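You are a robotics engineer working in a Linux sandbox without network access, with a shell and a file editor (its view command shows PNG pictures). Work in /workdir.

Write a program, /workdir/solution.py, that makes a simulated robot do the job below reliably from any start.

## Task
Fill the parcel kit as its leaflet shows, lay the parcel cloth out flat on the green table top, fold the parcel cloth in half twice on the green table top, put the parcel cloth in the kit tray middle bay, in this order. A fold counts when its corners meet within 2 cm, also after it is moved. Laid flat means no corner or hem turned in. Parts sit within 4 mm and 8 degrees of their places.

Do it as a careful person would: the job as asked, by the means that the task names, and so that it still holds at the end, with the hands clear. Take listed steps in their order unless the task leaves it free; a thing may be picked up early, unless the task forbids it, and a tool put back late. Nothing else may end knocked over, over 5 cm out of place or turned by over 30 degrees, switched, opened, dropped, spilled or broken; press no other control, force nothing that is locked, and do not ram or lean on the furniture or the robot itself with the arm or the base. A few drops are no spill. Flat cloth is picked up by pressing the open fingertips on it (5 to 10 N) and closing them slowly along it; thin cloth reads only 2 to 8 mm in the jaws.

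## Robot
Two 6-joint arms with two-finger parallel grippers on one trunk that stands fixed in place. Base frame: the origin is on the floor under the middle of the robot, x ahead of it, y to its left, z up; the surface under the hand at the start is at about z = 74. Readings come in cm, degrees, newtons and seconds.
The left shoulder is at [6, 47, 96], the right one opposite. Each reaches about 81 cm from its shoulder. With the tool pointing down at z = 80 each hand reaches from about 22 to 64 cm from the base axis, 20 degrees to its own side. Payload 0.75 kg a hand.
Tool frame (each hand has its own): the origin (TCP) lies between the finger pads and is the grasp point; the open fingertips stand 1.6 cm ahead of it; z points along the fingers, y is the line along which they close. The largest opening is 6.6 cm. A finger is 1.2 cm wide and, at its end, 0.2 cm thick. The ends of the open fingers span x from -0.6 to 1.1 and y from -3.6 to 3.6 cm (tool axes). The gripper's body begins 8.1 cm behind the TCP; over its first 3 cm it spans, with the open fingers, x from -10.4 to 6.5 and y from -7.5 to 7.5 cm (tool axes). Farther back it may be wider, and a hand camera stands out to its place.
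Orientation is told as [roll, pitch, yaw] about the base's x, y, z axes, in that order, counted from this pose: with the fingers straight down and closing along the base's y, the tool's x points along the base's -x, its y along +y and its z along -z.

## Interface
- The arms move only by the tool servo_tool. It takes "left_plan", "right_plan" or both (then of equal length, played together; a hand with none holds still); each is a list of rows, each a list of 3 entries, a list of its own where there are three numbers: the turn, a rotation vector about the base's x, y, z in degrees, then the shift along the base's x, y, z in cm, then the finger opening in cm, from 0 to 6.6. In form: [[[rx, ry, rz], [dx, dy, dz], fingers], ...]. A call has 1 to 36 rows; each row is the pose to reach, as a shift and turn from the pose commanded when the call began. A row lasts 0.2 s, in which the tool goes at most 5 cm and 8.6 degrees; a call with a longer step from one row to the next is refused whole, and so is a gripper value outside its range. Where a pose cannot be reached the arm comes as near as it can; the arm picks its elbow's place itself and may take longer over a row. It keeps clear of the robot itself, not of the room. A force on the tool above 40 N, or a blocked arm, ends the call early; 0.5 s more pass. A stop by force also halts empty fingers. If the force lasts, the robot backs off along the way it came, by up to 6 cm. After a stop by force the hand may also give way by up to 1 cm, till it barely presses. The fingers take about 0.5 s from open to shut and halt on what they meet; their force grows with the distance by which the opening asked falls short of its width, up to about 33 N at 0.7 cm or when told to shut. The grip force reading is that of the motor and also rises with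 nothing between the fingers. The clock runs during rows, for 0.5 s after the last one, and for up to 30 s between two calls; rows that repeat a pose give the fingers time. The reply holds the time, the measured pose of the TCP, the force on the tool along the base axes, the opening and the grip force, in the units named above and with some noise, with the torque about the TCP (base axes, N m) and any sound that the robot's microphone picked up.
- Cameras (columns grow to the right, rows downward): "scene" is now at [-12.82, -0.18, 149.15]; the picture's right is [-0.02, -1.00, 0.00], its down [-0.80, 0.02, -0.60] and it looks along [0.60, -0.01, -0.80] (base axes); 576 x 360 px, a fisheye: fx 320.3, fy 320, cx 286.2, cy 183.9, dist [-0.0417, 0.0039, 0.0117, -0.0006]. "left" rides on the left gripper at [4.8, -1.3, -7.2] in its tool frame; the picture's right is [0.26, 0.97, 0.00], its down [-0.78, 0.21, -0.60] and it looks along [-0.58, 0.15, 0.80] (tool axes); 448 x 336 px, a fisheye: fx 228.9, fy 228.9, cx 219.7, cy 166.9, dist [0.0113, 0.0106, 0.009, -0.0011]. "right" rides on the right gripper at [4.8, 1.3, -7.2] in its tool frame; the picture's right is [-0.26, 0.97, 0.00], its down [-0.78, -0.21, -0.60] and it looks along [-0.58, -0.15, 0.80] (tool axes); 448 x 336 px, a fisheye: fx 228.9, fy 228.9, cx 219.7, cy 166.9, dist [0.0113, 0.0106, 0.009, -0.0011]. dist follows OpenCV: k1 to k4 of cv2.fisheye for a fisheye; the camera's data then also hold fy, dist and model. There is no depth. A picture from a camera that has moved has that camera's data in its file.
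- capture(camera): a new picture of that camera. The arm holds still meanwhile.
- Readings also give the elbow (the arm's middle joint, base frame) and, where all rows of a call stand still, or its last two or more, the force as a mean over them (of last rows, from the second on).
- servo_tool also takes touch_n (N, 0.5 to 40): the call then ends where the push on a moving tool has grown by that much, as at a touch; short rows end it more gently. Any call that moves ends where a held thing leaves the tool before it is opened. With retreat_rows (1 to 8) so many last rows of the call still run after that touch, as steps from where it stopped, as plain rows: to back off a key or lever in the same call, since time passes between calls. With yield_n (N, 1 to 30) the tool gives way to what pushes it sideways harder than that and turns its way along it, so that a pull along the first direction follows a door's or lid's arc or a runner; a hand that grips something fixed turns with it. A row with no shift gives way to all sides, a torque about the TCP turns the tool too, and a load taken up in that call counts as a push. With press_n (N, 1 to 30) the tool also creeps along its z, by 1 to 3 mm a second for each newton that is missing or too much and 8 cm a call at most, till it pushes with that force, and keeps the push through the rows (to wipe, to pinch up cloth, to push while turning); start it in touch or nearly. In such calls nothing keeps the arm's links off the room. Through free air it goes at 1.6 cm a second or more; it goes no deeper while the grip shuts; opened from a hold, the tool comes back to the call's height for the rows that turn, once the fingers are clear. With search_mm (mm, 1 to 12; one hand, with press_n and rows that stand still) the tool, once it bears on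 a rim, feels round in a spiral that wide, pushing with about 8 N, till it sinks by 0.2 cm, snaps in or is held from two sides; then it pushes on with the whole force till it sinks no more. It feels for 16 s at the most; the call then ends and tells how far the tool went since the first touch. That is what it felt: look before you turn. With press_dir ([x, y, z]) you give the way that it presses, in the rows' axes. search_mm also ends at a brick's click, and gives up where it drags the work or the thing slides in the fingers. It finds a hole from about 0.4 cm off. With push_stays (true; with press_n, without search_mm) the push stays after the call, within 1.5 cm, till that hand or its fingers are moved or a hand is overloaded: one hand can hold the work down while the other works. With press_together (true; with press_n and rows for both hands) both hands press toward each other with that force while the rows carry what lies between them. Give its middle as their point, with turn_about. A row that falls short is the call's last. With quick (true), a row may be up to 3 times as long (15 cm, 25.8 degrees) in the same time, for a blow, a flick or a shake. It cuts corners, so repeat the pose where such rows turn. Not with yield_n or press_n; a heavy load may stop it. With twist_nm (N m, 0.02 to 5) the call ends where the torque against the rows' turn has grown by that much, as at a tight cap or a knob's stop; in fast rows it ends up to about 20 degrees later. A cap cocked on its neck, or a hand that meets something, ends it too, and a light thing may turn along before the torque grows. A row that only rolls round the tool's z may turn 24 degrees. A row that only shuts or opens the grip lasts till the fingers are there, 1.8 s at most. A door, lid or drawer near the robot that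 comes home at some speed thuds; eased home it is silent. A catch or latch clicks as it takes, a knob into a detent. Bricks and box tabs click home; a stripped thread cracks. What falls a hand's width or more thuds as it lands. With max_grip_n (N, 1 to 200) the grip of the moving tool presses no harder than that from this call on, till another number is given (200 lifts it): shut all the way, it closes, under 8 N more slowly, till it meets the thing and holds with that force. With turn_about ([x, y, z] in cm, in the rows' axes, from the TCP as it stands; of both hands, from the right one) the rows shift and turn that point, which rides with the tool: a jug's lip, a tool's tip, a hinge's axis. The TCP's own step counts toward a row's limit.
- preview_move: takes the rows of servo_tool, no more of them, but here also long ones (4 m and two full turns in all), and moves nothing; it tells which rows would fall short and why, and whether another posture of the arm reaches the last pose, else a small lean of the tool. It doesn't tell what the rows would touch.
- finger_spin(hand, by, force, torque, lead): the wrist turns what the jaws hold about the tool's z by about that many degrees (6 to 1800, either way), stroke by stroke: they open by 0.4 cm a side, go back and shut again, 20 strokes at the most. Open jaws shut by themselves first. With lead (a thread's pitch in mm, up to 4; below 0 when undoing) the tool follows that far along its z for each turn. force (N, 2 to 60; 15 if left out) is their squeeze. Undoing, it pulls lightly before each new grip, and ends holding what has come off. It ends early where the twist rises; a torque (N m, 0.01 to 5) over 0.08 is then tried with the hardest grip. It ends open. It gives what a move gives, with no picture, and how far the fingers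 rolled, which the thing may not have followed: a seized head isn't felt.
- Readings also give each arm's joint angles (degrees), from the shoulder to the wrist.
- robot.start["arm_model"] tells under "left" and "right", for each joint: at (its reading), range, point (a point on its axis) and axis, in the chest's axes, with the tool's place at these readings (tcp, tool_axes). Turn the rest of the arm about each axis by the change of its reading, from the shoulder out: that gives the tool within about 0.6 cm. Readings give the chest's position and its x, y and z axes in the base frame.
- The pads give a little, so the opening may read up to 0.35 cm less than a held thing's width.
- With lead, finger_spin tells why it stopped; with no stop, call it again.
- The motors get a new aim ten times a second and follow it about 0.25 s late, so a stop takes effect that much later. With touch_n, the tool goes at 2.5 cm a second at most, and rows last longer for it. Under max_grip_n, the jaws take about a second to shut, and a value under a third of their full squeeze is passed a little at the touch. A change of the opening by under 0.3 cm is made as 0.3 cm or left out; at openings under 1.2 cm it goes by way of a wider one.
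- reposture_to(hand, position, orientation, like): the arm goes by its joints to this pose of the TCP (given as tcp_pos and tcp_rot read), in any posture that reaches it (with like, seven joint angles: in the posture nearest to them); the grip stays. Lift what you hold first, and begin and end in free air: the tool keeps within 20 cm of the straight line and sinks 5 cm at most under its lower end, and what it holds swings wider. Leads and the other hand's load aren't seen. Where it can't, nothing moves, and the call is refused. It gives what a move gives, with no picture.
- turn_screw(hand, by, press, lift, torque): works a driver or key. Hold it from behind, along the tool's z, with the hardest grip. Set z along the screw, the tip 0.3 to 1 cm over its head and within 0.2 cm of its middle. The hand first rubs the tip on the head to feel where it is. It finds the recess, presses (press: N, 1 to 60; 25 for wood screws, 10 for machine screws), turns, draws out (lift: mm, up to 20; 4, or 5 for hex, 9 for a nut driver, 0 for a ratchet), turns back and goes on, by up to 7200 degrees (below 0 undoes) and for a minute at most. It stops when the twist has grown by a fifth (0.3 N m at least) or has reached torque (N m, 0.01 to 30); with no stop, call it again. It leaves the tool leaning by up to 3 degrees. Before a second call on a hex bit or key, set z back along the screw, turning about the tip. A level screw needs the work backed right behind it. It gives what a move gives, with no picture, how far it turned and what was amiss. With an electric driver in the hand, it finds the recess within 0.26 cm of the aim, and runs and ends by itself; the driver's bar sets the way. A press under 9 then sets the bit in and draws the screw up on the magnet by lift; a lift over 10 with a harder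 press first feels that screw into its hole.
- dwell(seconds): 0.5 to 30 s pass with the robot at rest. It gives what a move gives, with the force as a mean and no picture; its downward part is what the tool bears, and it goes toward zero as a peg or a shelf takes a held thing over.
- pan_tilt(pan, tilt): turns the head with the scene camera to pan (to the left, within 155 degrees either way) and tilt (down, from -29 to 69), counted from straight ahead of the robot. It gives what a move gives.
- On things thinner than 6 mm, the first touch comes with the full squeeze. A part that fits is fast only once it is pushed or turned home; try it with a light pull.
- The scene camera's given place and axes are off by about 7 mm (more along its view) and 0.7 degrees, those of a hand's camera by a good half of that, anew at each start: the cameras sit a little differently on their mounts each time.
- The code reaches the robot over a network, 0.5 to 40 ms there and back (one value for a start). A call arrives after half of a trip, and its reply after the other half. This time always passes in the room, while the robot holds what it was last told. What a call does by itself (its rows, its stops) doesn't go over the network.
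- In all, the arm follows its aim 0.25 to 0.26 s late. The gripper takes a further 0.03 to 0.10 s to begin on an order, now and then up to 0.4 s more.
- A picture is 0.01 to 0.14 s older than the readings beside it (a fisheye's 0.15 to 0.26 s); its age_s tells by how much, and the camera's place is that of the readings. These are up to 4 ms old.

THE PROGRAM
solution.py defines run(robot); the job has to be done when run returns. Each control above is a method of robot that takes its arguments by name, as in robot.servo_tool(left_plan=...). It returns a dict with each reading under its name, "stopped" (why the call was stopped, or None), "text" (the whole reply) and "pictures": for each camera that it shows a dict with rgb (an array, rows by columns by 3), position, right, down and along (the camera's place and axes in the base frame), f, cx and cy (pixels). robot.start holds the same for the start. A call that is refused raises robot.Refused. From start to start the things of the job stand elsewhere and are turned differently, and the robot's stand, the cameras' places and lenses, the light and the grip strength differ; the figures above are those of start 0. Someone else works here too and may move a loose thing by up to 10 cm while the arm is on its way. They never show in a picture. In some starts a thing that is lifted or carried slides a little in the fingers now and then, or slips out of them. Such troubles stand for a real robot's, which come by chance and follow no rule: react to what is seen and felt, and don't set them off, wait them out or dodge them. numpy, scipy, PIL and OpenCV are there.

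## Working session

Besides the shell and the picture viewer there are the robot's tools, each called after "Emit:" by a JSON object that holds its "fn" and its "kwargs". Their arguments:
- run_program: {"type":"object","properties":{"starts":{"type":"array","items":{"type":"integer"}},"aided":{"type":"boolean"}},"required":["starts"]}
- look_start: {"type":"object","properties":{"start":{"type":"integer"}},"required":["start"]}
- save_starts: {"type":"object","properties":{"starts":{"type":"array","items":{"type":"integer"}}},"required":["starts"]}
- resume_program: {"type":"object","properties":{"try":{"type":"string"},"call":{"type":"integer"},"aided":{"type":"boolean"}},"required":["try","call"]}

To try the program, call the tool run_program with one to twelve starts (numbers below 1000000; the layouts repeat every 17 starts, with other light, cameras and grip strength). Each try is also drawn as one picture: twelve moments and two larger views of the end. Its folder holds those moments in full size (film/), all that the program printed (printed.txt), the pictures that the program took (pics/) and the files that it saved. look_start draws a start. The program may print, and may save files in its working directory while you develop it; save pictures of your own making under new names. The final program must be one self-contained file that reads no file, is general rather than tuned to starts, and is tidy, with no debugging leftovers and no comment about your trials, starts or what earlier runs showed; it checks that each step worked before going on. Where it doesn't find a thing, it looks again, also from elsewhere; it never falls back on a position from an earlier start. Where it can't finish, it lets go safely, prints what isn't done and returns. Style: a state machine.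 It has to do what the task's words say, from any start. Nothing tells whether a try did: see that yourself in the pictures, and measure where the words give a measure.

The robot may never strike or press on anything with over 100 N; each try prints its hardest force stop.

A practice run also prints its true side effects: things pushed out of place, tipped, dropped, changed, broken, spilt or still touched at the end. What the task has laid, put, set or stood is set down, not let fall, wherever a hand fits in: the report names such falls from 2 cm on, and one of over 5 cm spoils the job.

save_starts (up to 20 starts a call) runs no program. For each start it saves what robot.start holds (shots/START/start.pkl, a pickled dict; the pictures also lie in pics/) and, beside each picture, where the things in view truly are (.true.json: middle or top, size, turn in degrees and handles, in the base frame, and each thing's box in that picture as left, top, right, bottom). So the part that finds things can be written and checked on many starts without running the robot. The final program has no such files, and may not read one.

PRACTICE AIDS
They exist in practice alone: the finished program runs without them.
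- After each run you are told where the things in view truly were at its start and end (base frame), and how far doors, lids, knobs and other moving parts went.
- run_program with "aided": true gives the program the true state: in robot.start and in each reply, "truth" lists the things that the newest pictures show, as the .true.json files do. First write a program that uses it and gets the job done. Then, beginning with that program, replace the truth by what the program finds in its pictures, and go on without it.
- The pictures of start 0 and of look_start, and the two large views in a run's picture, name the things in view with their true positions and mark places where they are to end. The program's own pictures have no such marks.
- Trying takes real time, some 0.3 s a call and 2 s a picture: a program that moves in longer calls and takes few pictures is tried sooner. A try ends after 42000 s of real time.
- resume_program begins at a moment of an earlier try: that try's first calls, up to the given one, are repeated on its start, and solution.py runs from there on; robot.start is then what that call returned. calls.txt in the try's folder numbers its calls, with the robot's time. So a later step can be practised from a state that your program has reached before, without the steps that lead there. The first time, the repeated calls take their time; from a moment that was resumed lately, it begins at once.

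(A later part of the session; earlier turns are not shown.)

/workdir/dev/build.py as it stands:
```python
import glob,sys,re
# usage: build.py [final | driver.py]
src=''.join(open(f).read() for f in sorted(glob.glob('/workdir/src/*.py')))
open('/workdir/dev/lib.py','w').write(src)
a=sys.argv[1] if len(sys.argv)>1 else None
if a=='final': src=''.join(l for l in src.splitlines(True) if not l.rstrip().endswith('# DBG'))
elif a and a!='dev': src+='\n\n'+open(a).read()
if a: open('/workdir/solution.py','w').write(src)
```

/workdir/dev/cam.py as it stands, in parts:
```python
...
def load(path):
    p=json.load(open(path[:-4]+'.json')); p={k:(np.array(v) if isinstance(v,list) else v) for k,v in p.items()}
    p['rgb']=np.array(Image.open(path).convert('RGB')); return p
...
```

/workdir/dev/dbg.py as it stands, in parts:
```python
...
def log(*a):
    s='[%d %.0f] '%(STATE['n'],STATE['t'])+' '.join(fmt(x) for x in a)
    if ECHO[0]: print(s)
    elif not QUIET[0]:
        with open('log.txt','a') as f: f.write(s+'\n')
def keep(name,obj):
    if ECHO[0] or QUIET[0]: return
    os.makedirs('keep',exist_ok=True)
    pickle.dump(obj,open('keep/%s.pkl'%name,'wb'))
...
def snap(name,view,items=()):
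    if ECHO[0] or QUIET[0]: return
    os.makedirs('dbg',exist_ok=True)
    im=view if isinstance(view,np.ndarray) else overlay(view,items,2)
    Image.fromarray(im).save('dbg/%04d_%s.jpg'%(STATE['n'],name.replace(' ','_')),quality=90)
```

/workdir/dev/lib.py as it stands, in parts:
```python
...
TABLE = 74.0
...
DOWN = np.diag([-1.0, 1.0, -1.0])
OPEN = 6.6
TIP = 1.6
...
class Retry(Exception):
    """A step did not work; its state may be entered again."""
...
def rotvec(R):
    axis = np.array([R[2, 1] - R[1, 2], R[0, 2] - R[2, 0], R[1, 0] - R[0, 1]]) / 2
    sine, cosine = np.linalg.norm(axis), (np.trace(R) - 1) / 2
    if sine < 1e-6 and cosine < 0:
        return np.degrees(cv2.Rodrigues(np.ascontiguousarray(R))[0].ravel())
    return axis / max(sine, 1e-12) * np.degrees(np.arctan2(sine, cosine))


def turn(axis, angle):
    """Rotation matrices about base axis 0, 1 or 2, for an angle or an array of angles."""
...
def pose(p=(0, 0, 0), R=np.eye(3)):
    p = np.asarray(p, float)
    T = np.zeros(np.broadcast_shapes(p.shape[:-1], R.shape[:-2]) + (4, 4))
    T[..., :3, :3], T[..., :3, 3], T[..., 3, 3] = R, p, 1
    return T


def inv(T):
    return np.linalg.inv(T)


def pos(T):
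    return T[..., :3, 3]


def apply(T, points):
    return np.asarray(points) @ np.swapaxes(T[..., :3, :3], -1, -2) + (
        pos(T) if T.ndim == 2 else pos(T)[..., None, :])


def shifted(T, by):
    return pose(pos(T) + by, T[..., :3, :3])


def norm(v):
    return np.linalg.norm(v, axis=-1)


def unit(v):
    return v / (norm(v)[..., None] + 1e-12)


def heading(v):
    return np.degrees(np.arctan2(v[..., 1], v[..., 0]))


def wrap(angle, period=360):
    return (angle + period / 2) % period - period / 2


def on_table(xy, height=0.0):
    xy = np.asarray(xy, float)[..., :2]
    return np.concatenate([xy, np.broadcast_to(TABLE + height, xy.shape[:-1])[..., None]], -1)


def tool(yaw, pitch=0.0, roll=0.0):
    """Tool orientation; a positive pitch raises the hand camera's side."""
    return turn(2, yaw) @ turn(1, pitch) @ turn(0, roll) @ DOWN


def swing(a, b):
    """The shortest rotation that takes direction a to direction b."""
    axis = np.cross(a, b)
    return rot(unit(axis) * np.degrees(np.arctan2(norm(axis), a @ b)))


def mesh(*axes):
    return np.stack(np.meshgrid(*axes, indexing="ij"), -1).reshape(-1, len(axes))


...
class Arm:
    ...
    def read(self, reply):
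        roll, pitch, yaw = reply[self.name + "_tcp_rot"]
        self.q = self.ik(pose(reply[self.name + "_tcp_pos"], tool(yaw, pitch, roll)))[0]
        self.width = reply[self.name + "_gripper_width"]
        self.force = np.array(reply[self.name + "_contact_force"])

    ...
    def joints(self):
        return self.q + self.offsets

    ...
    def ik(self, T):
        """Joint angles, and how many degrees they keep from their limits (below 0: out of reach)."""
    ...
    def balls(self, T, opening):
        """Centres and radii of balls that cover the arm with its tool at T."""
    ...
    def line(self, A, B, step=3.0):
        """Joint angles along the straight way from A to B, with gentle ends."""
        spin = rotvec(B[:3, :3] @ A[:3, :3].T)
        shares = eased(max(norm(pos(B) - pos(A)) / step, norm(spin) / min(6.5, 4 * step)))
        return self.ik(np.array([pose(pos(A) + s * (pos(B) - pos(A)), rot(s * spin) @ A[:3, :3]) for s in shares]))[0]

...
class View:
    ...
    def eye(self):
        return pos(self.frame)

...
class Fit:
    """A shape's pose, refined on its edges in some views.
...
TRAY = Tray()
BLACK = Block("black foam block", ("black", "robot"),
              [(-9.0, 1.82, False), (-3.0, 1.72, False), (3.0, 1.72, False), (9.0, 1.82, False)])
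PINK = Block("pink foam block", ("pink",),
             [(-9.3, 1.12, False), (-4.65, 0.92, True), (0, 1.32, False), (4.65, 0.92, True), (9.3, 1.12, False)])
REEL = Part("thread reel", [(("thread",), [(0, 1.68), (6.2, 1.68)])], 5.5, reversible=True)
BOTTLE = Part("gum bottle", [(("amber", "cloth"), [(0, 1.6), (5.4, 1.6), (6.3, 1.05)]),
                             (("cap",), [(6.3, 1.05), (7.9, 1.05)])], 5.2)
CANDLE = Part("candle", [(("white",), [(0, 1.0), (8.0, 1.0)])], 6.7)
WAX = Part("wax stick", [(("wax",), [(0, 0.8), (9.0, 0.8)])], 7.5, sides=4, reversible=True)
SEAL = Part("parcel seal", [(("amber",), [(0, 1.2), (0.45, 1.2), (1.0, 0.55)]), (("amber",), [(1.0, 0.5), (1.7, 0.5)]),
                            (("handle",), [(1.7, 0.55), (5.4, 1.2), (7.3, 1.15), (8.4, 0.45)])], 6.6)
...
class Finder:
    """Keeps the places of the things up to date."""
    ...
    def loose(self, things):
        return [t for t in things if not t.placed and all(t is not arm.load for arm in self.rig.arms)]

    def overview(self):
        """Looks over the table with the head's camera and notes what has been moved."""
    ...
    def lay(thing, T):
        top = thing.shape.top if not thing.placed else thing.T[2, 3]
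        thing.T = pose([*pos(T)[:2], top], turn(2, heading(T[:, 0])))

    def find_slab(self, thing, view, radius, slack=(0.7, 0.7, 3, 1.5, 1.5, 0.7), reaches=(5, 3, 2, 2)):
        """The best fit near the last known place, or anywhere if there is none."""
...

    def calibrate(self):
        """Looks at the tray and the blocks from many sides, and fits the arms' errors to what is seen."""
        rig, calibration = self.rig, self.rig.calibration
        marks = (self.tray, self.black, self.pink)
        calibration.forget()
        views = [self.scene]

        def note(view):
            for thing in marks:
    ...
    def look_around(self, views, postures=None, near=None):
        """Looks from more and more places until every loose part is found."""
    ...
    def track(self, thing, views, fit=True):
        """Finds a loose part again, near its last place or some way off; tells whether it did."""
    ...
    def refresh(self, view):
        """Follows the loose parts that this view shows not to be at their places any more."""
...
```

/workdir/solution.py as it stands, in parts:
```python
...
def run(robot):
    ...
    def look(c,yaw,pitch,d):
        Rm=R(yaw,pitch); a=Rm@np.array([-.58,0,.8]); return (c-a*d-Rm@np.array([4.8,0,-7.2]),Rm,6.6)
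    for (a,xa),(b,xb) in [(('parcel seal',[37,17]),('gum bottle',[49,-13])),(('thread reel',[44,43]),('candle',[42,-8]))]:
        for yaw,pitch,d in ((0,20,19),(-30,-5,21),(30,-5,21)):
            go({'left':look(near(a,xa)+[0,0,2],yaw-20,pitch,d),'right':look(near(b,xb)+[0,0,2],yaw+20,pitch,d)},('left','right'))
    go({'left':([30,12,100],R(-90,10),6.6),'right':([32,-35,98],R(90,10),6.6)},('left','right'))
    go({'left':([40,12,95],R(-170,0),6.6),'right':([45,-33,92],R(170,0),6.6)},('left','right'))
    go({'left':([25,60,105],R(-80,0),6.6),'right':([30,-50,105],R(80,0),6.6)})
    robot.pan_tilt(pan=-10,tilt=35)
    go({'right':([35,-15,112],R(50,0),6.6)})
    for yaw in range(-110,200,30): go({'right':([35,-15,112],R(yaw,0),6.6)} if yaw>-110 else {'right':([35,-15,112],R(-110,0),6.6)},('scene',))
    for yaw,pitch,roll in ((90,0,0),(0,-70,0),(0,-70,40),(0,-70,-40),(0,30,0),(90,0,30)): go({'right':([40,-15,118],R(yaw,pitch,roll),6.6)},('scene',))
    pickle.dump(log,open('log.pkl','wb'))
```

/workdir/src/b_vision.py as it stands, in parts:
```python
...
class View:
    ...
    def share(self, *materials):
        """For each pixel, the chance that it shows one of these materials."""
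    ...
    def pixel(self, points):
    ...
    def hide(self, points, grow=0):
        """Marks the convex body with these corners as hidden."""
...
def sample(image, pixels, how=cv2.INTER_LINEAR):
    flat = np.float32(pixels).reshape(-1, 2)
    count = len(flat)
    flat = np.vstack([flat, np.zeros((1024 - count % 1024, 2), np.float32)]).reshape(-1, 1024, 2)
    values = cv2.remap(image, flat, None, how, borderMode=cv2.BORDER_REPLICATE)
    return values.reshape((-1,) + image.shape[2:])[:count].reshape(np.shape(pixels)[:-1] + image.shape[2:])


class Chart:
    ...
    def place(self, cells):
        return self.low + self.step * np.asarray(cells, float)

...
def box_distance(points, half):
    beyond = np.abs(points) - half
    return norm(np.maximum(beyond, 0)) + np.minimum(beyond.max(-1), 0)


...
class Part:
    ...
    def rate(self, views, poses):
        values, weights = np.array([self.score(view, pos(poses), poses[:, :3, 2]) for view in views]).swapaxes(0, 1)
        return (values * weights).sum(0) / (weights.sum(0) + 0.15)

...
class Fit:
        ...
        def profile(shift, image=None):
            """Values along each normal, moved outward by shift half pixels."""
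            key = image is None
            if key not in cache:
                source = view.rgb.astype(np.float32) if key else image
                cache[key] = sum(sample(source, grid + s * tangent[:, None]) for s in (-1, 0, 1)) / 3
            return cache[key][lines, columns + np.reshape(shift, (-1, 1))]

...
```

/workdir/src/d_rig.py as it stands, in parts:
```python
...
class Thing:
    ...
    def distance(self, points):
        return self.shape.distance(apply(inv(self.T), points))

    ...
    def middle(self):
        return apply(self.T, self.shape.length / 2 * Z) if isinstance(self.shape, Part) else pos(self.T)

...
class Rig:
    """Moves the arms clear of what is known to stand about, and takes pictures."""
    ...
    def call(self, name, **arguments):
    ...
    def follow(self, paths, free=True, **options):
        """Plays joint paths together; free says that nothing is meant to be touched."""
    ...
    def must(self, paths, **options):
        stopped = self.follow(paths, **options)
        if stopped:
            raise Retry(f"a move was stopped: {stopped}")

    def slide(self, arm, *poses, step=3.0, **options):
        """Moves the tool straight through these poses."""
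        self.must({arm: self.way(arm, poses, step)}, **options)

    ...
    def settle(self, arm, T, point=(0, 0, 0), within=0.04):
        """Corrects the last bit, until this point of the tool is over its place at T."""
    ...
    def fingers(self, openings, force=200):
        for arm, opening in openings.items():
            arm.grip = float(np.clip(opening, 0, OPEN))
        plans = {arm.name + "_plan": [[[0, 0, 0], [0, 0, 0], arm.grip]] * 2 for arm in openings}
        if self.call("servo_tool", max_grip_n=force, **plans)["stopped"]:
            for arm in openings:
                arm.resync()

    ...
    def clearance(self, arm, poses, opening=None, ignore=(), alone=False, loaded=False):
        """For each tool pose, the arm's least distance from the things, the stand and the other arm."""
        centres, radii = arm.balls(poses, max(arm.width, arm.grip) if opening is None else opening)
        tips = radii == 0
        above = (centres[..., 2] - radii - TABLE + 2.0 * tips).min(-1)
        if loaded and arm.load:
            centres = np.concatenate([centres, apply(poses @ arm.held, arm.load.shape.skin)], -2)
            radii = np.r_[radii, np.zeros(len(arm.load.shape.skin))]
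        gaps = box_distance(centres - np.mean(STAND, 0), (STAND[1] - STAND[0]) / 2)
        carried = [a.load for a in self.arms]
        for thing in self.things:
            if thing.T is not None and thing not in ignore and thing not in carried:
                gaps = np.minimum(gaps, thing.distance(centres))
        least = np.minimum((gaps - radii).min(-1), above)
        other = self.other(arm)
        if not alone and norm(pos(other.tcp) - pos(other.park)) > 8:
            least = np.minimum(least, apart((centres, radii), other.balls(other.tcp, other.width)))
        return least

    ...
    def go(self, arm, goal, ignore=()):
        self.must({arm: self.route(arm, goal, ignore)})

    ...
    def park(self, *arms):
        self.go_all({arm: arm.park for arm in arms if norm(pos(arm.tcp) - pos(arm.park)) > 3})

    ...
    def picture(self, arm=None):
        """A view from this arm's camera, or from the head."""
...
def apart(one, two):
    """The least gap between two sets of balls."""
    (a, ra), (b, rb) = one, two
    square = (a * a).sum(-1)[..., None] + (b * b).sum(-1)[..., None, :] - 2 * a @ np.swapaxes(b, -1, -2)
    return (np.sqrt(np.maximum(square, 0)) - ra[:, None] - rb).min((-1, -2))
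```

```bash
cd /workdir && python3 - <<'E'
p='/workdir/src/d_rig.py';s=open(p).read()
old=s[s.index("        tips = radii == 0\n"):s.index("        gaps = box_distance(centres - np.mean")]
new='''        allowance = 2.0 * (radii == 0)
        if loaded and arm.load:
            skin = arm.load.shape.skin
            centres = np.concatenate([centres, apply(poses @ arm.held, skin)], -2)
            radii, allowance = (np.r_[values, np.zeros(len(skin))] for values in (radii, allowance))
        above = (centres[..., 2] - radii - TABLE + allowance).min(-1)
'''
s=s.replace(old,new)
open(p,'w').write(s)
E
cat >> dev/dbg.py <<'E'
def truth(thing):
    """the true entry nearest to a thing's supposed middle, as text"""
    try:
        T=thing.T;m=thing.middle if hasattr(thing.shape,'length') else T[:3,3]-T[:3,2]*thing.shape.half[2]
        t=min((t for t in STATE['truth'] if t['name']==thing.shape.name),key=lambda t:np.linalg.norm(t['centre']-m))
        return 'mine-true %s true %s yaw %s tilt %s'%((m-t['centre']).round(2),t['centre'],t.get('yaw'),t.get('tilt'))
    except Exception as e: return ''
E
cat > src/f_kit.py <<'E'
# ---------------------------------------------------------------- filling the kit

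class Slot:
    """A place for a shape in a host, whose top is the rim of that place."""

    def __init__(self, shape, host, place):
        self.shape, self.host, self.place, self.thing = shape, host, place, None
        self.spins = np.arange(0, 360, 180 if isinstance(shape, Block) else 90 if shape.sides == 4 else 15)

    @property
    def T(self):
        return self.host.T @ pose(self.place)


def lowest_tip(poses):
    return apply(poses, [[-0.6, 0, TIP], [1.1, 0, TIP]])[..., 2].min(-1)


def backed(poses, distance):
    return poses @ pose(-distance * Z)


def wide(shape):
    return min(OPEN, shape.width + 2.2)


def grasps(shape, T):
    """Tool poses that hold a shape lying or standing at T, their costs, and a label for how it sits in the hand."""
    if isinstance(shape, Block):
        along, yaw, pitch = mesh(np.arange(-8, 9, 2), (0, 180), (-40, -25, -12, 0, 12, 25, 35)).T
        poses = pose(along[:, None] * X, tool(yaw, pitch))
        poses[:, 2, 3] = -1.75 - lowest_tip(poses)
        return T @ poses, np.abs(along) / 3 + np.abs(pitch - 5) / 40, np.arange(len(poses))
    if T[2, 2] > 0.9:
        yaws = heading(T[:, 0]) + np.arange(0, 360, 90 if shape.sides == 4 else 15)
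        yaw, pitch = mesh(yaws, (-45, -30, -15, 0, 15, 30, 45)).T
        poses = pose(apply(T, shape.grip * Z), tool(yaw, pitch)) @ pose((-0.2, 0, -0.3))
        return poses, (pitch / 30) ** 2 + 0.3 * (pitch < 0), pitch
    height, yaw, pitch = mesh((shape.grip - 0.7, shape.length / 2 + 0.5), heading(T[:, 2]) + np.array([0, 180]),
                              (-60, -45, -35, -20, 0, 20, 35)).T
    poses = pose(apply(T, height[:, None] * Z), tool(yaw, pitch)) @ pose((-0.2, 0, -0.7))
    surface = T[2, 3] - shape.profile[0, 1]
    poses[:, 2, 3] += np.maximum(0, surface + 0.25 - lowest_tip(poses))
    return poses, np.abs(pitch) / 90 + (shape.grip - height) / 8, np.arange(len(poses))


class Kit:
    """Takes the blocks and parts and seats them, in the leaflet's order."""

    def __init__(self, rig, finder):
        self.rig, self.finder = rig, finder
        self.slots = [Slot(shape, finder.tray, (0, side * TRAY.BAY, TRAY.FLOOR + 4))
                      for shape, side in ((BLACK, 1), (PINK, -1))]
        for shape, block, holes in ((REEL, finder.black, (0, 3)), (BOTTLE, finder.black, (1, 2)),
                                    (CANDLE, finder.pink, (0, 4)), (WAX, finder.pink, (1, 3)), (SEAL, finder.pink, (2,))):
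            self.slots += [Slot(shape, block, (block.shape.holes[k][0], 0, -4)) for k in holes]

    @property
    def slot(self):
        return next((slot for slot in self.slots if not slot.thing), None)

    def wanted(self):
        """The loose thing for the next slot that is nearest to the right arm."""
        things = [t for t in self.finder.loose(self.rig.things) if t.shape is self.slot.shape and t.T is not None]
        if not things:
            raise Retry(f"no {self.slot.shape.name} is in sight")
        return min(things, key=lambda t: norm(t.middle - self.rig.right.shoulder))

    # ------------------------------------------------------------ planning

    def effort(self, arm, poses, starts, opening, ignore, alone=True):
        """What it costs to bring the tool from starts to poses; infinite where it cannot."""
        (q, margin), (q_start, margin_start) = arm.ik(poses), arm.ik(starts)
        margin = np.minimum(margin, margin_start)
        able = (margin > 1) & (np.abs(q - q_start).max(-1) < 60)
        costs = np.full(len(poses), np.inf)
        if able.any():
            ways = np.array([shifted(poses, s * (pos(starts) - pos(poses)))[able] for s in (0, 0.2, 0.5, 1)])
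            gaps = self.rig.clearance(arm, ways, opening, ignore, alone).min(0)
            costs[able] = (np.where(gaps > 0.05, 1.2 * np.maximum(0, 1.8 - gaps) ** 2, np.inf)
                           + np.maximum(0, 1 - margin[able] / 10) + np.abs(q[able, 5] - arm.joints[5]) / 250)
        return costs

    def picks(self, arm, thing):
        """The best (cost, tool pose, pose in the hand) for each way to hold the thing, cheapest first."""
        shape, best = thing.shape, {}
        variants = [thing.T]
        if not thing.standing and isinstance(shape, Part) and shape.reversible:
            variants.append(thing.T @ pose(shape.length * Z, turn(0, 180)))
        for k, T in enumerate(variants):
            poses, costs, labels = grasps(shape, T)
            costs = costs + self.effort(arm, poses, backed(poses, 7), wide(shape), [thing])
            for n in np.argsort(costs)[:np.isfinite(costs).sum()]:
                best.setdefault((k, labels[n]), (costs[n], poses[n], inv(poses[n]) @ T))
        return sorted(best.values(), key=lambda entry: entry[0])

    def seat_pose(self, slot, held, spins):
        poses = slot.T @ pose(R=turn(2, spins)) @ inv(held)
        poses[..., 2, 3] += np.maximum(0.05, slot.host.T[2, 3] + 0.25 - lowest_tip(poses))
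        return poses

    def seating(self, held):
        """The cost and the spin of the best way for the right hand to seat what it holds so."""
        slot = self.slot
        poses = self.seat_pose(slot, held, slot.spins)
        costs = self.effort(self.rig.right, poses, shifted(poses, 7 * Z), min(OPEN, slot.shape.width + 1.0),
                            [slot.host, self.finder.tray])
        costs += 20 * (poses[:, 2, 2] > -0.75)
        return costs.min(), slot.spins[costs.argmin()]

    def staging(self, arm, thing, held):
        """The cost and the part's pose for the best free spot from which the right hand can take it."""
        shape, finder = thing.shape, self.finder
        spots = mesh(np.arange(24, 58, 1.5), np.arange(-45, 45, 1.5))
        points = on_table(spots, 1.0)
        room = np.min([t.distance(points) for t in self.rig.things if t.T is not None and t is not thing], 0)
        green = sample(finder.scene.share("table"), finder.scene.pixel(on_table(spots))) > 0.5
        reach = norm(spots - self.rig.right.shoulder[:2])
        costs = (np.maximum(0, reach - 55) / 4 + 3 * (reach > 68) + np.maximum(0, 7 - room) ** 2 / 8 + 0.5 * ~green
                 + np.maximum(0, 29 - spots[:, 0]) / 6 + norm(spots - thing.middle[:2]) / 100)
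        order = [k for k in np.argsort(costs) if room[k] > 2.8]
        best = (np.inf, None)
        for lying in (False, True):
            index, spins = mesh(order, np.arange(0, 360, 15)).T
            targets = shape.lying(spots[index], spins) if lying else pose(on_table(spots[index]), turn(2, spins))
            poses = targets @ inv(held)
            able = (arm.ik(poses)[1] > 4) & (poses[:, 2, 2] < -0.45) & (lowest_tip(poses) > TABLE)
            able = np.flatnonzero(able & ((room[index] > 6.5) | (not lying)))
            for batch in (able[:300:2], able[300:1500:5]):
                if len(batch) and best[1] is None:
                    total = costs[index[batch]] + 8 * lying + self.effort(
                        arm, poses[batch], backed(poses[batch], 7), wide(shape), [thing])
                    if np.isfinite(total.min()):
                        best = (total.min(), targets[batch[total.argmin()]])
        return best

    def handover(self, block, left_ways):
        """The best (cost, left way, block's pose in the air, pose in the right hand) for passing a block on."""
        left, right = self.rig.arms
        poses, costs, _ = grasps(block.shape, np.eye(4))
        costs = costs + [self.seating(inv(T))[0] for T in poses]
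        x, y, z, yaw = mesh((33, 29, 38), (0, -5, 5), (93, 97), np.arange(0, 360, 22.5)).T
        stages = pose(np.c_[x, y, z], turn(2, yaw))
        pairs = sorted(((way[0] + costs[k], way, poses[k]) for way in left_ways
                        for k in np.flatnonzero(np.isfinite(costs))), key=lambda entry: entry[0])
        for cost, way, taking in pairs:
            giving = inv(way[2])
            hands = [(c[:-14], r[:-14]) for c, r in (left.balls(giving, OPEN), right.balls(taking, OPEN))]
            if apart(*hands) < 2.5:
                continue
            efforts = sum(self.effort(arm, stages @ T, backed(stages @ T, 8), OPEN, [block])
                          for arm, T in ((left, giving), (right, taking)))
            for k in np.argsort(efforts)[:4]:
                if np.isfinite(efforts[k]) and apart(left.balls(stages[k] @ giving, OPEN),
                                                     right.balls(stages[k] @ taking, OPEN)) > 2.2:
                    return cost + efforts[k], way, stages[k], inv(taking)
        return np.inf, None, None, None

    def plan(self, thing):
        """The arm, the tool pose and the pose in the hand with which to take a thing."""
        left, right = self.rig.arms
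        plans = []
        for arm in (right, left):
            ways = self.picks(arm, thing)
            if arm is right and thing.standing:
                plans += [(cost + self.seating(held)[0], arm, T, held) for cost, T, held in ways[:12]]
            if plans and min(p[0] for p in plans) < 4:
                break
            if isinstance(thing.shape, Part) and (arm is left or not thing.standing):
                plans += [(cost + self.staging(arm, thing, held)[0] + 4 * thing.standing, arm, T, held)
                          for cost, T, held in ways[:24]]
            elif arm is left and ways:
                cost, way, _, _ = self.handover(thing, ways)
                plans += [(cost + 2, arm, *way[1:])] if way else []
        plans = [p for p in plans if np.isfinite(p[0])]
        log('plan', thing.shape.name, thing.T, [(round(p[0], 1), p[1].name) for p in sorted(plans, key=lambda p: p[0])[:5]])  # DBG
        if not plans:
            raise Retry(f"no hand can get at the {thing.shape.name}")
        return min(plans, key=lambda p: p[0])[1:]

    # ------------------------------------------------------------ taking

    def spot(self, thing, view):
        """Measures where a thing on the table is now."""
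        finder = self.finder
        if isinstance(thing.shape, Part):
            return finder.track(thing, [view])
        fit = (finder.find_slab(thing, view, 1, (0.3, 0.3, 2, 0.5, 0.5, 0.1))
               or finder.find_slab(thing, view, 12, (0.3, 0.3, 2, 1.5, 1.5, 0.1)))
        if fit:
            finder.lay(thing, fit.T)
        return bool(fit)

    def take(self, thing):
        rig, shape = self.rig, thing.shape
        for _ in range(4):
            arm, grasp, held = self.plan(thing)
            rig.park(rig.other(arm))
            arm.grip = wide(shape)
            rig.go(arm, backed(grasp, 7))
            before, view = thing.T, rig.picture(arm)
            if not self.spot(thing, view):
                snap('lost', view, [(shape, before)])  # DBG
                thing.T = None
                raise Retry(f"the {shape.name} is not where it was")
            log('spot', shape.name, thing.T, pos(thing.T) - pos(before), dbg.truth(thing), 'grasp', grasp)  # DBG
            snap('spot', view, [(shape, thing.T)])  # DBG
            self.finder.refresh(view)
            change = carried(shape, before, thing.T)
            if change is not None and np.isfinite(
                    self.effort(arm, (change @ grasp)[None], arm.tcp[None], wide(shape), [thing])[0]):
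                grasp = change @ grasp
                break
        else:
            raise Retry(f"the {shape.name} does not stay in place")
        rig.slide(arm, backed(grasp, 4), grasp, step=2.0)
        self.grip(arm, thing, grasp @ held)
        rig.slide(arm, shifted(arm.tcp, 5 * Z), step=2.0)
        self.inspect(arm)
        return arm

    def grip(self, arm, thing, T):
        """Shuts the fingers on a thing at T."""
        self.rig.fingers({arm: 0}, thing.shape.squeeze)
        log('grip', thing.shape.name, arm.width, thing.shape.width, arm.force)  # DBG
        if not holds(arm, thing.shape):
            self.let_go(arm, wide(thing.shape))
            raise Retry(f"the fingers shut to {arm.width} cm, not on the {thing.shape.name}")
        held = inv(arm.tcp) @ T
        axis = held[:3, 0 if isinstance(thing.shape, Block) else 2]
        held = pose(pos(held) * (1, 0, 1), swing(axis, unit(axis * (1, 0, 1))) @ held[:3, :3])
        arm.load, arm.held = thing, held

    def let_go(self, arm, opening, away=7):
        self.rig.fingers({arm: opening})
        arm.load = None
        self.rig.slide(arm, backed(arm.tcp, away), step=2.0)

    def inspect(self, arm):
        """Measures how the load sits in the fingers; gives the view, with the load hidden."""
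        thing, tcp = arm.load, arm.tcp
        shape = thing.shape
        if not holds(arm, shape):
            raise Retry(f"the {shape.name} has left the fingers")
        view = self.rig.picture(arm)
        T = tcp @ arm.held
        if isinstance(shape, Block):
            starts = [tcp @ pose((x, 0, z), turn(1, tilt)) @ arm.held
                      for x, z, tilt in ((0, 0, 0), (0, 0.6, 0), (0, 0, 6), (0, 0, -6), (0.7, 0, 0), (-0.7, 0, 0))]
            fits = [Fit([view], shape, start, (1, 3, 1, 0.4, 0.1, 0.3), (12, 8, 5, 3, 2), tcp) for start in starts]
            fit = max(fits, key=lambda f: f.count)
        else:
            x, z, tilt = mesh(np.linspace(-0.6, 0.6, 9), np.linspace(-0.5, 1.5, 9), np.linspace(-24, 24, 13)).T
            poses = tcp @ pose(np.c_[x, 0 * x, z], turn(1, tilt)) @ arm.held
            scores = shape.rate([view], poses) - 0.03 * (np.abs(x) + np.abs(z) + np.abs(tilt) / 15)
            starts = [T] + [poses[scores.argmax()]] * int(scores.max() > shape.rate([view], T[None])[0] + 0.08)
            fits = [Fit([view], shape, start, (0.7, 1.5, 0.01, 0.08, 0.08, 0.15), (8, 5, 3, 2), tcp) for start in starts]
            fit = max(fits, key=lambda f: f.count)
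        change = inv(tcp) @ fit.T @ inv(arm.held)  # DBG
        if fit.quality > 0.3:
            arm.held = inv(tcp) @ fit.T
        thing.T = tcp @ arm.held
        log('inspect', shape.name, [(f.count, round(f.quality, 2)) for f in fits], 'shift', pos(change), 'turn', rotvec(change[:3, :3]), 'foot', (pos(fit.T) - pos(T)) @ tcp[:3, :3], dbg.truth(thing))  # DBG
        snap('inspect', view, [(shape, T), (shape, thing.T)]); keep('inspect%04d' % dbg.STATE['n'], (view.rgb, view.lens, view.frame, view.hidden, view.reference, tcp, T, shape.name, arm.width))  # DBG
        view.hide(apply(thing.T, shape.skin), 5)
        return view

    # ------------------------------------------------------------ passing on

    def pass_block(self):
        rig, (left, right) = self.rig, self.rig.arms
        block = left.load
        _, _, stage, held = self.handover(block, [(0, None, left.held)])
        if stage is None:
            raise Retry("the hands cannot meet on the block")
        rig.go(left, stage @ inv(left.held))
        self.inspect(left)
        right.grip = OPEN
        rig.go(right, backed(block.T @ inv(held), 7))
        view = rig.picture(right)
        fit = Fit([view], block.shape, block.T, (1, 2, 1, 0.4, 0.4, 0.4), (8, 5, 3, 2))
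        log('pass', fit.count, fit.quality, block.T, fit.T); snap('pass', view, [(block.shape, fit.T)])  # DBG
        if not holds(left, block.shape):
            raise Retry(f"the {block.shape.name} has left the fingers")
        block.T = fit.T if fit.quality > 0.4 else block.T
        grasp = block.T @ inv(held)
        rig.slide(right, backed(grasp, 3), grasp, step=1.5)
        self.grip(right, block, block.T)
        self.let_go(left, OPEN, 8)
        rig.park(left)

    def set_down(self, arm):
        rig, thing = self.rig, arm.load
        _, target = self.staging(arm, thing, arm.held)
        if target is None:
            raise Retry(f"no free spot for the {thing.shape.name}")
        rig.go(arm, shifted(target @ inv(arm.held), 3 * Z))
        self.inspect(arm)
        goal = shifted(target @ inv(arm.held), -0.03 * Z)
        rig.slide(arm, shifted(goal, 1.0 * Z), step=2.0)
        rig.slide(arm, goal, step=0.6, free=False)
        log('set down', target, pos(arm.tcp) - pos(goal), arm.force)  # DBG
        thing.T = target
        self.let_go(arm, wide(thing.shape))

    # ------------------------------------------------------------ seating

    def seat(self):
        rig, arm, slot = self.rig, self.rig.right, self.slot
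        thing, host = arm.load, slot.host
        cost, spin = self.seating(arm.held)
        if not np.isfinite(cost):
            raise Retry(f"the {slot.shape.name} sits badly in the hand")

        def over(height):
            """The tool pose with the load's lowest point so high above the rim."""
            T = self.seat_pose(slot, arm.held, spin)
            return shifted(T, (host.T[2, 3] + height - apply(T @ arm.held, slot.shape.skin)[:, 2].min()) * Z)

        rig.go(arm, over(3.0))
        for attempt in range(4):
            view = self.inspect(arm)
            view.floor = host.T[2, 3] - 0.5
            for other in rig.things:
                if other.placed and isinstance(other.shape, Part):
                    view.hide(apply(other.T, other.shape.skin * (1.15, 1.15, 1)), 2)
            fit = Fit([view], host.shape, host.T, (0.3, 0.3, 0.7, 0.2, 0.2, 0.08), (6, 4, 2))
            log('host', fit.count, fit.quality, pos(fit.T) - pos(host.T), rotvec(fit.T[:3, :3] @ host.T[:3, :3].T), dbg.truth(host)); snap('host', view, [(host.shape, fit.T)])  # DBG
            if fit.quality > 0.4:
                self.finder.lay(host, fit.T)
            elif attempt:
                self.finder.overview()
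            rig.slide(arm, over(0.45), step=1.5)
            rig.settle(arm, over(0.45), pos(arm.held))
            if self.lower(arm, over(-0.7)) and self.lower(arm, self.seat_pose(slot, arm.held, spin)):
                break
            rig.slide(arm, over(3.0), step=1.5)
        else:
            raise Retry(f"the {slot.shape.name} does not go in")
        thing.T, thing.placed, slot.thing = slot.T @ pose(R=turn(2, spin)), True, thing
        rig.fingers({arm: slot.shape.width + 1.0})
        arm.load = None
        rig.slide(arm, shifted(arm.tcp, 6 * Z), step=2.0)
        log('seated', slot.shape.name, dbg.truth(thing))  # DBG

    def lower(self, arm, goal):
        """Lowers the load; tells whether it got there."""
        stopped = self.rig.follow({arm: self.rig.way(arm, [goal], 0.8)}, free=False)
        log('lower', pos(arm.tcp) - pos(goal), arm.force, arm.width)  # DBG
        return not stopped and arm.tcp[2, 3] - goal[2, 3] < 0.35


def holds(arm, shape):
    return -0.6 < arm.width - shape.width < 0.35


def carried(shape, before, after):
    """The level move that takes a shape from one pose to the other, or None if it is a large one."""
    if abs(before[2, 2] - after[2, 2]) > 0.3:
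        return None
    if isinstance(shape, Block):
        centre, spin = np.zeros(3), wrap(heading(after[:, 0]) - heading(before[:, 0]), 180)
    elif before[2, 2] < 0.9:
        centre = shape.length / 2 * Z
        spin = wrap(heading(after[:, 2]) - heading(before[:, 2]), 180 if shape.reversible else 360)
    else:
        centre, spin = np.zeros(3), wrap(heading(after[:, 0]) - heading(before[:, 0]), 90) * (shape.sides == 4)
    a, b = apply(before, centre), apply(after, centre)
    return pose(b, turn(2, spin)) @ pose(-a) if norm(b - a) < 1.5 and abs(spin) < 20 else None


E
cat > src/z_job.py <<'E'
# ---------------------------------------------------------------- the job

class Job:
    """The state machine. Each state gives the name of the next one."""

    def __init__(self, robot):
        self.rig = Rig(robot)
        self.finder = Finder(self.rig)
        self.kit = Kit(self.rig, self.finder)
        self.views = []

    def wake(self):
        rig = self.rig
        rig.call("pan_tilt", pan=-3, tilt=52)
        rig.must({arm: arm.line(arm.tcp, pose(pos(arm.tcp) * (0, 1, 0) + (28, 0, 106), DOWN)) for arm in rig.arms})
        rig.park(*rig.arms)
        return "calibrate"

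    def calibrate(self):
        self.finder.overview()
        snap('scene', self.finder.scene)  # DBG
        self.views = self.finder.calibrate()
        return "survey"

    def survey(self):
        self.finder.look_around(self.views)
        for t in self.finder.parts: log(t.shape.name, t.T, dbg.truth(t) if t.T is not None else '')  # DBG
        self.views = []
        return "take"

    def take(self):
        if not self.kit.slot:
            return "done"
        arm = self.kit.take(self.kit.wanted())
        if isinstance(arm.load.shape, Block):
            return "seat" if arm is self.rig.right else "pass on"
        return "seat" if arm is self.rig.right and arm.load.standing else "set down"

    def pass_on(self):
        self.kit.pass_block()
        return "seat"

    def set_down(self):
        self.kit.set_down(next(arm for arm in self.rig.arms if arm.load))
        return "take"

    def seat(self):
        self.kit.seat()
        return "take"

    def run(self):
        state = "wake"
        while state != "done":
            log('STATE', state)  # DBG
            try:
                state = getattr(self, state.replace(" ", "_"))()
            except Retry as problem:
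                print(state, problem)
                log('RETRY', problem)  # DBG
                return
        self.rig.park(*self.rig.arms)


def run(robot):
    Job(robot).run()
E
python3 dev/build.py dev && cd dev && python3 -c "import lib"
```

```text
(no output)
```

Emit:
{"fn": "run_program", "kwargs": {"starts": [0], "aided": true}}

```text
start 0: the program ran to its end; ended at 67 s after 33 calls; force stops 0; side effects: none; picture: runs/005_start0/film.png
truly, at the start (base frame, cm): black foam block middle [31.9, 47.0, 76.0], turned 25.0 degrees; pink foam block middle [37.4, 27.6, 76.0], turned -78.0 degrees; thread reel middle [31.7, 17.3, 77.1], turned -95.0 degrees; gum bottle middle [49.0, -13.1, 77.9], turned -147.0 degrees; gum bottle middle [25.4, 0.3, 77.9], turned 121.0 degrees; thread reel middle [44.3, 42.9, 77.1], turned 8.0 degrees; candle middle [20.9, 21.1, 78.2], turned -86.0 degrees; wax stick middle [23.5, 11.9, 74.8], turned -105.0 degrees; parcel seal middle [37.6, 17.2, 78.2], turned 145.0 degrees; wax stick middle [32.1, -0.3, 74.8], turned -114.0 degrees; candle middle [42.1, -8.7, 78.2], turned -118.0 degrees; parcel cloth middle [46.1, 7.1, 75.7], its own corners [[35.1, 14.5, 74.1], [46.9, 14.5, 74.1], [61.2, 4.0, 74.1], [42.1, -6.3, 74.1]], 32% lying open; green table top top [47.0, 0.0, 74.0], turned -90.0 degrees; kit tray middle bay top [34.0, -33.0, 74.4], turned -90.0 degrees; parcel kit leaflet middle [62.2, 37.2, 87.3], turned -89.0 degrees; kit tray middle [34.0, -33.0, 75.5], turned -90.0 degrees
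truly, at the end (base frame, cm): black foam block middle [31.6, 46.9, 76.0], turned 24.0 degrees; pink foam block middle [37.4, 27.6, 76.0], turned -78.0 degrees; thread reel middle [31.7, 17.3, 77.1], turned -95.0 degrees; gum bottle middle [49.0, -13.1, 77.9], turned -147.0 degrees; gum bottle middle [25.4, 0.3, 77.9], turned 121.0 degrees; thread reel middle [44.3, 42.9, 77.1], turned 8.0 degrees; candle middle [20.9, 21.1, 78.2], turned -86.0 degrees; wax stick middle [23.5, 11.9, 74.8], turned -105.0 degrees; parcel seal middle [37.6, 17.2, 78.2], turned 145.0 degrees; wax stick middle [32.1, -0.3, 74.8], turned -114.0 degrees; candle middle [42.1, -8.7, 78.2], turned -118.0 degrees; parcel cloth middle [46.1, 7.1, 75.7], its own corners [[35.1, 14.5, 74.1], [46.9, 14.5, 74.1], [61.2, 4.0, 74.1], [42.1, -6.3, 74.1]], 32% lying open; green table top top [47.0, 0.0, 74.0], turned -90.0 degrees; kit tray middle bay top [34.0, -33.0, 74.4], turned -90.0 degrees; parcel kit leaflet middle [62.2, 37.2, 87.3], turned -89.0 degrees; kit tray middle [34.0, -33.0, 75.5], turned -90.0 degrees
take the fingers shut to 6.53 cm, not on the black foam block
```

```bash
cd /workdir/runs/005_start0 && cut -c1-260 log.txt | grep -v slab | tail -75; tail -4 calls.txt | cut -c1-300
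```

```text
[0 0] STATE wake
[2 3] learn left [ 0.13  0.99 -0.38 -0.11  0.88 -0.08] band [0.25 0.45 0.5  0.1  0.15 0.35] F [ 4.9 -6.4  2.3]
[2 3] learn right [-0.03  1.42 -0.91  0.11  1.29 -0.53] band [0.25 0.45 0.5  0.1  0.15 0.35] F [5.8 9.3 4.4]
[3 8] learn left [-0.85 -0.06 -0.68  1.15  1.09 -0.81] band [0.25 0.51 0.43 0.1  0.15 0.35] F [4.1 1.8 2. ]
[3 8] learn right [-1.36 -0.19 -1.39  1.41  1.69 -1.39] band [0.24 0.54 0.41 0.1  0.14 0.36] F [ 4.3 -0.4  2. ]
[3 8] STATE calibrate
[5 12] learn left [-0.24  0.81  0.53  0.21  0.05 -0.25] band [0.25 0.8  0.18 0.09 0.12 0.34] F [-7.1  0.3 -1.8]
[5 12] learn right [-0.63 -0.18 -0.44  1.11  0.86  0.05] band [0.24 0.54 0.41 0.1  0.14 0.36] F [-6.7 -3.2 -3. ]
[6 12] drift [ 0.03 -0.04 -0.02] 0.21
[7 12] drift [ 0.02  0.   -0.07] 0.21
[8 15] learn left [ 0.04  0.95  0.45 -0.17 -0.23  0.12] band [0.28 0.82 0.26 0.07 0.11 0.35] F [ 1.6 -0.7  2.6]
[8 15] learn right [ 0.65 -0.41 -0.5  -1.27  0.76  0.96] band [0.26 0.61 0.36 0.09 0.13 0.36] F [6.7 2.2 1.2]
[9 15] drift [ 0.04 -0.    0.01] 0.20
[10 15] drift [-0.18 -0.13 -0.07] 0.22
[11 19] learn left [-0.18  1.17  0.24 -0.05  0.06  0.13] band [0.29 0.83 0.24 0.09 0.08 0.36] F [-2.6 -2.  -0.4]
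[11 19] learn right [ 0.16 -0.69  0.29 -0.42 -0.14  0.73] band [0.26 0.61 0.36 0.09 0.13 0.36] F [-5.5  2.2  1.4]
[12 19] drift [-0.    0.07 -0.02] 0.21
[13 19] drift [-0.16 -0.12 -0.15] 0.21
[14 23] learn left [-0.73  0.35  0.16  0.84  0.48 -1.27] band [0.2  0.61 0.45 0.07 0.05 0.38] F [ 6.5 -2.3  0.5]
[14 23] learn right [-0.82 -0.56 -0.25  0.69  0.8  -1.73] band [0.26 0.6  0.38 0.09 0.13 0.41] F [5.1 1.8 0.9]
[15 23] drift [-0.02 -0.04  0.03] 0.23
[16 23] drift [0.05 0.02 0.02] 0.21
[17 27] learn left [-0.4   0.44  0.09  0.53  0.06 -0.33] band [0.2  0.61 0.45 0.07 0.05 0.38] F [-4.   4.9 -0.7]
[17 27] learn right [-0.69  0.16 -0.08  0.63  0.22 -1.59] band [0.26 0.6  0.38 0.09 0.13 0.41] F [-3.1 -7.1 -0.8]
[18 27] drift [ 0.05 -0.05 -0.03] 0.23
[19 27] drift [ 0.    0.26 -0.09] 0.23
[20 31] learn left [-0.18  0.62  0.24  0.11  0.19 -0.3 ] band [0.21 0.61 0.45 0.08 0.05 0.38] F [-6.8  3.3 -1. ]
[20 31] learn right [-0.19  0.23 -0.24  0.61  0.61 -0.38] band [0.26 0.52 0.49 0.11 0.12 0.38] F [5.2 4.  0.9]
[21 31] drift [-0.01 -0.01  0.02] 0.21
[22 31] drift [-0.04  0.32 -0.05] 0.22
[23 34] learn left [-0.36  0.21  0.06  0.86  0.43 -0.83] band [0.18 0.5  0.54 0.06 0.04 0.35] F [ 2.8 -1.3 -0.2]
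[23 34] learn right [-0.31  0.14  0.29  0.6   0.2  -0.32] band [0.24 0.53 0.53 0.04 0.17 0.37] F [5.7 4.  0.7]
[24 34] drift [-0.06 -0.04  0.02] 0.20
[25 34] drift [-0.26  0.35 -0.02] 0.23
[26 41] learn left [ 0.58  0.19 -0.47 -0.38  0.45  0.86] band [0.18 0.5  0.54 0.06 0.04 0.35] F [ 0.6  0.3 -2. ]
[27 48] learn right [ 0.52 -0.15  0.01 -0.52  0.51  0.65] band [0.24 0.53 0.53 0.04 0.17 0.37] F [ 2.9 -1.7  2.5]
[27 48] calibration [[ 0.26  0.05  0.04 -1.83  2.02  1.84 -0.33  0.05 -0.01  0.22 -0.09 -0.17]
 [ 1.78 -0.29  0.58 -3.83 -1.15 -5.56  0.49  0.24  0.1   0.07  0.68 -0.23]] [ 0.35 -0.88 -1.6  -0.55 -0.12 -0.11] [0.7 0.7 1.1 3.  2.1 1.8 2.3 3.1 1.8 3.8 3.8 2.4 3.2 3.1 3.6 2.9 3.2 1.6 1.  4.6 5.4 5.2 2.1 1.9]
[27 48] marks P(33.89 -32.97 77.00|x 0.5|z 0.000 0.000 1.000) P(31.22 47.24 78.00|x -64.5|z 0.000 0.000 1.000) P(36.81 27.92 78.00|x 12.1|z 0.000 0.000 1.000)
[27 48] STATE survey
[27 48] survey [('thread reel', 0.89, [31.1, 17.7]), ('thread reel', 0.87, [43.7, 43.3]), ('thread reel', 0.37, [31.1, 20.4]), ('thread reel', 0.33, [31.1, 15.0]), ('gum bottle', 0.66, [24.8, 0.6]), ('gum bottle', 0.66, [49.1, -12.9]), ('gum bottle', 0.25, [41
[27 48] thread reel P(31.17 17.57 74.00|x 0.0|z 0.000 0.000 1.000) mine-true [-0.53  0.27  0.  ] true [31.7, 17.3, 77.1] yaw -95.0 tilt 0
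[27 48] thread reel P(43.65 43.24 74.01|x 0.0|z -0.000 0.000 1.000) mine-true [-0.65  0.34  0.01] true [44.3, 42.9, 77.1] yaw 8.0 tilt 0
[27 48] gum bottle P(25.00 0.49 74.01|x 0.0|z 0.000 0.000 1.000) mine-true [-0.4   0.19  0.06] true [25.4, 0.3, 77.9] yaw 121.0 tilt 0
[27 48] gum bottle P(48.80 -12.87 74.00|x -0.0|z -0.000 -0.000 1.000) mine-true [-0.2   0.23  0.05] true [49.0, -13.1, 77.9] yaw -147.0 tilt 0
[27 48] candle P(41.83 -8.53 74.01|x -0.0|z 0.000 -0.000 1.000) mine-true [-0.27  0.17 -0.19] true [42.1, -8.7, 78.2] yaw -118.0 tilt 0
[27 48] candle P(20.29 21.16 74.00|x -0.0|z 0.000 0.000 1.000) mine-true [-0.61  0.06 -0.2 ] true [20.9, 21.1, 78.2] yaw -86.0 tilt 0
[27 48] wax stick P(30.22 -3.45 74.81|x 168.8|z 0.398 0.917 -0.000) mine-true [-0.08  0.98  0.01] true [32.1, -0.3, 74.8] yaw -114.0 tilt 90
[27 48] wax stick P(21.90 7.89 74.81|x 138.3|z 0.250 0.968 0.000) mine-true [-0.47  0.35  0.01] true [23.5, 11.9, 74.8] yaw -105.0 tilt 90
[27 48] parcel seal P(37.12 17.33 74.01|x 0.0|z -0.000 -0.000 1.000) mine-true [-0.48  0.13  0.01] true [37.6, 17.2, 78.2] yaw 145.0 tilt 0
[27 48] STATE take
[27 48] plan black foam block P(31.22 47.24 78.00|x -64.5|z 0.000 0.000 1.000) [(np.float64(6.8), 'left')]
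[28 60] learn left [-0.07  0.22  0.56 -0.04 -0.4  -0.23] band [0.18 0.5  0.55 0.06 0.05 0.34] F [-4.9  3.4  2.2]
[29 60] drift [-0.02 -0.06 -0.02] 0.21
[29 60] spot black foam block P(31.26 47.28 78.00|x -64.5|z 0.000 0.000 1.000) [0.04 0.04 0.  ] mine-true [-0.64  0.28  0.  ] true [31.9, 47.0, 76.0] yaw 25.0 tilt 0 grasp P(34.67 40.03 77.95|x 115.5|z -0.182 0.381 -0.906)
[30 62] learn left [ 0.03  0.2   0.75  0.13 -0.11 -0.31] band [0.2  0.45 0.6  0.06 0.02 0.28] F [ 0.8 -0.4  1.8]
[31 63] grip black foam block 3.89 5.20 [ 0.  -0.9  2.3]
[33 66] learn left [-0.18  0.73  0.25  0.12 -0.09 -0.16] band [0.21 0.38 0.47 0.07 0.02 0.33] F [-0.1 -0.5 -4.8]
[33 66] RETRY the fingers shut to 6.53 cm, not on the black foam block
30 61.9 s servo_tool
31 63.4 s servo_tool
32 64.6 s servo_tool
33 66.5 s servo_tool
```

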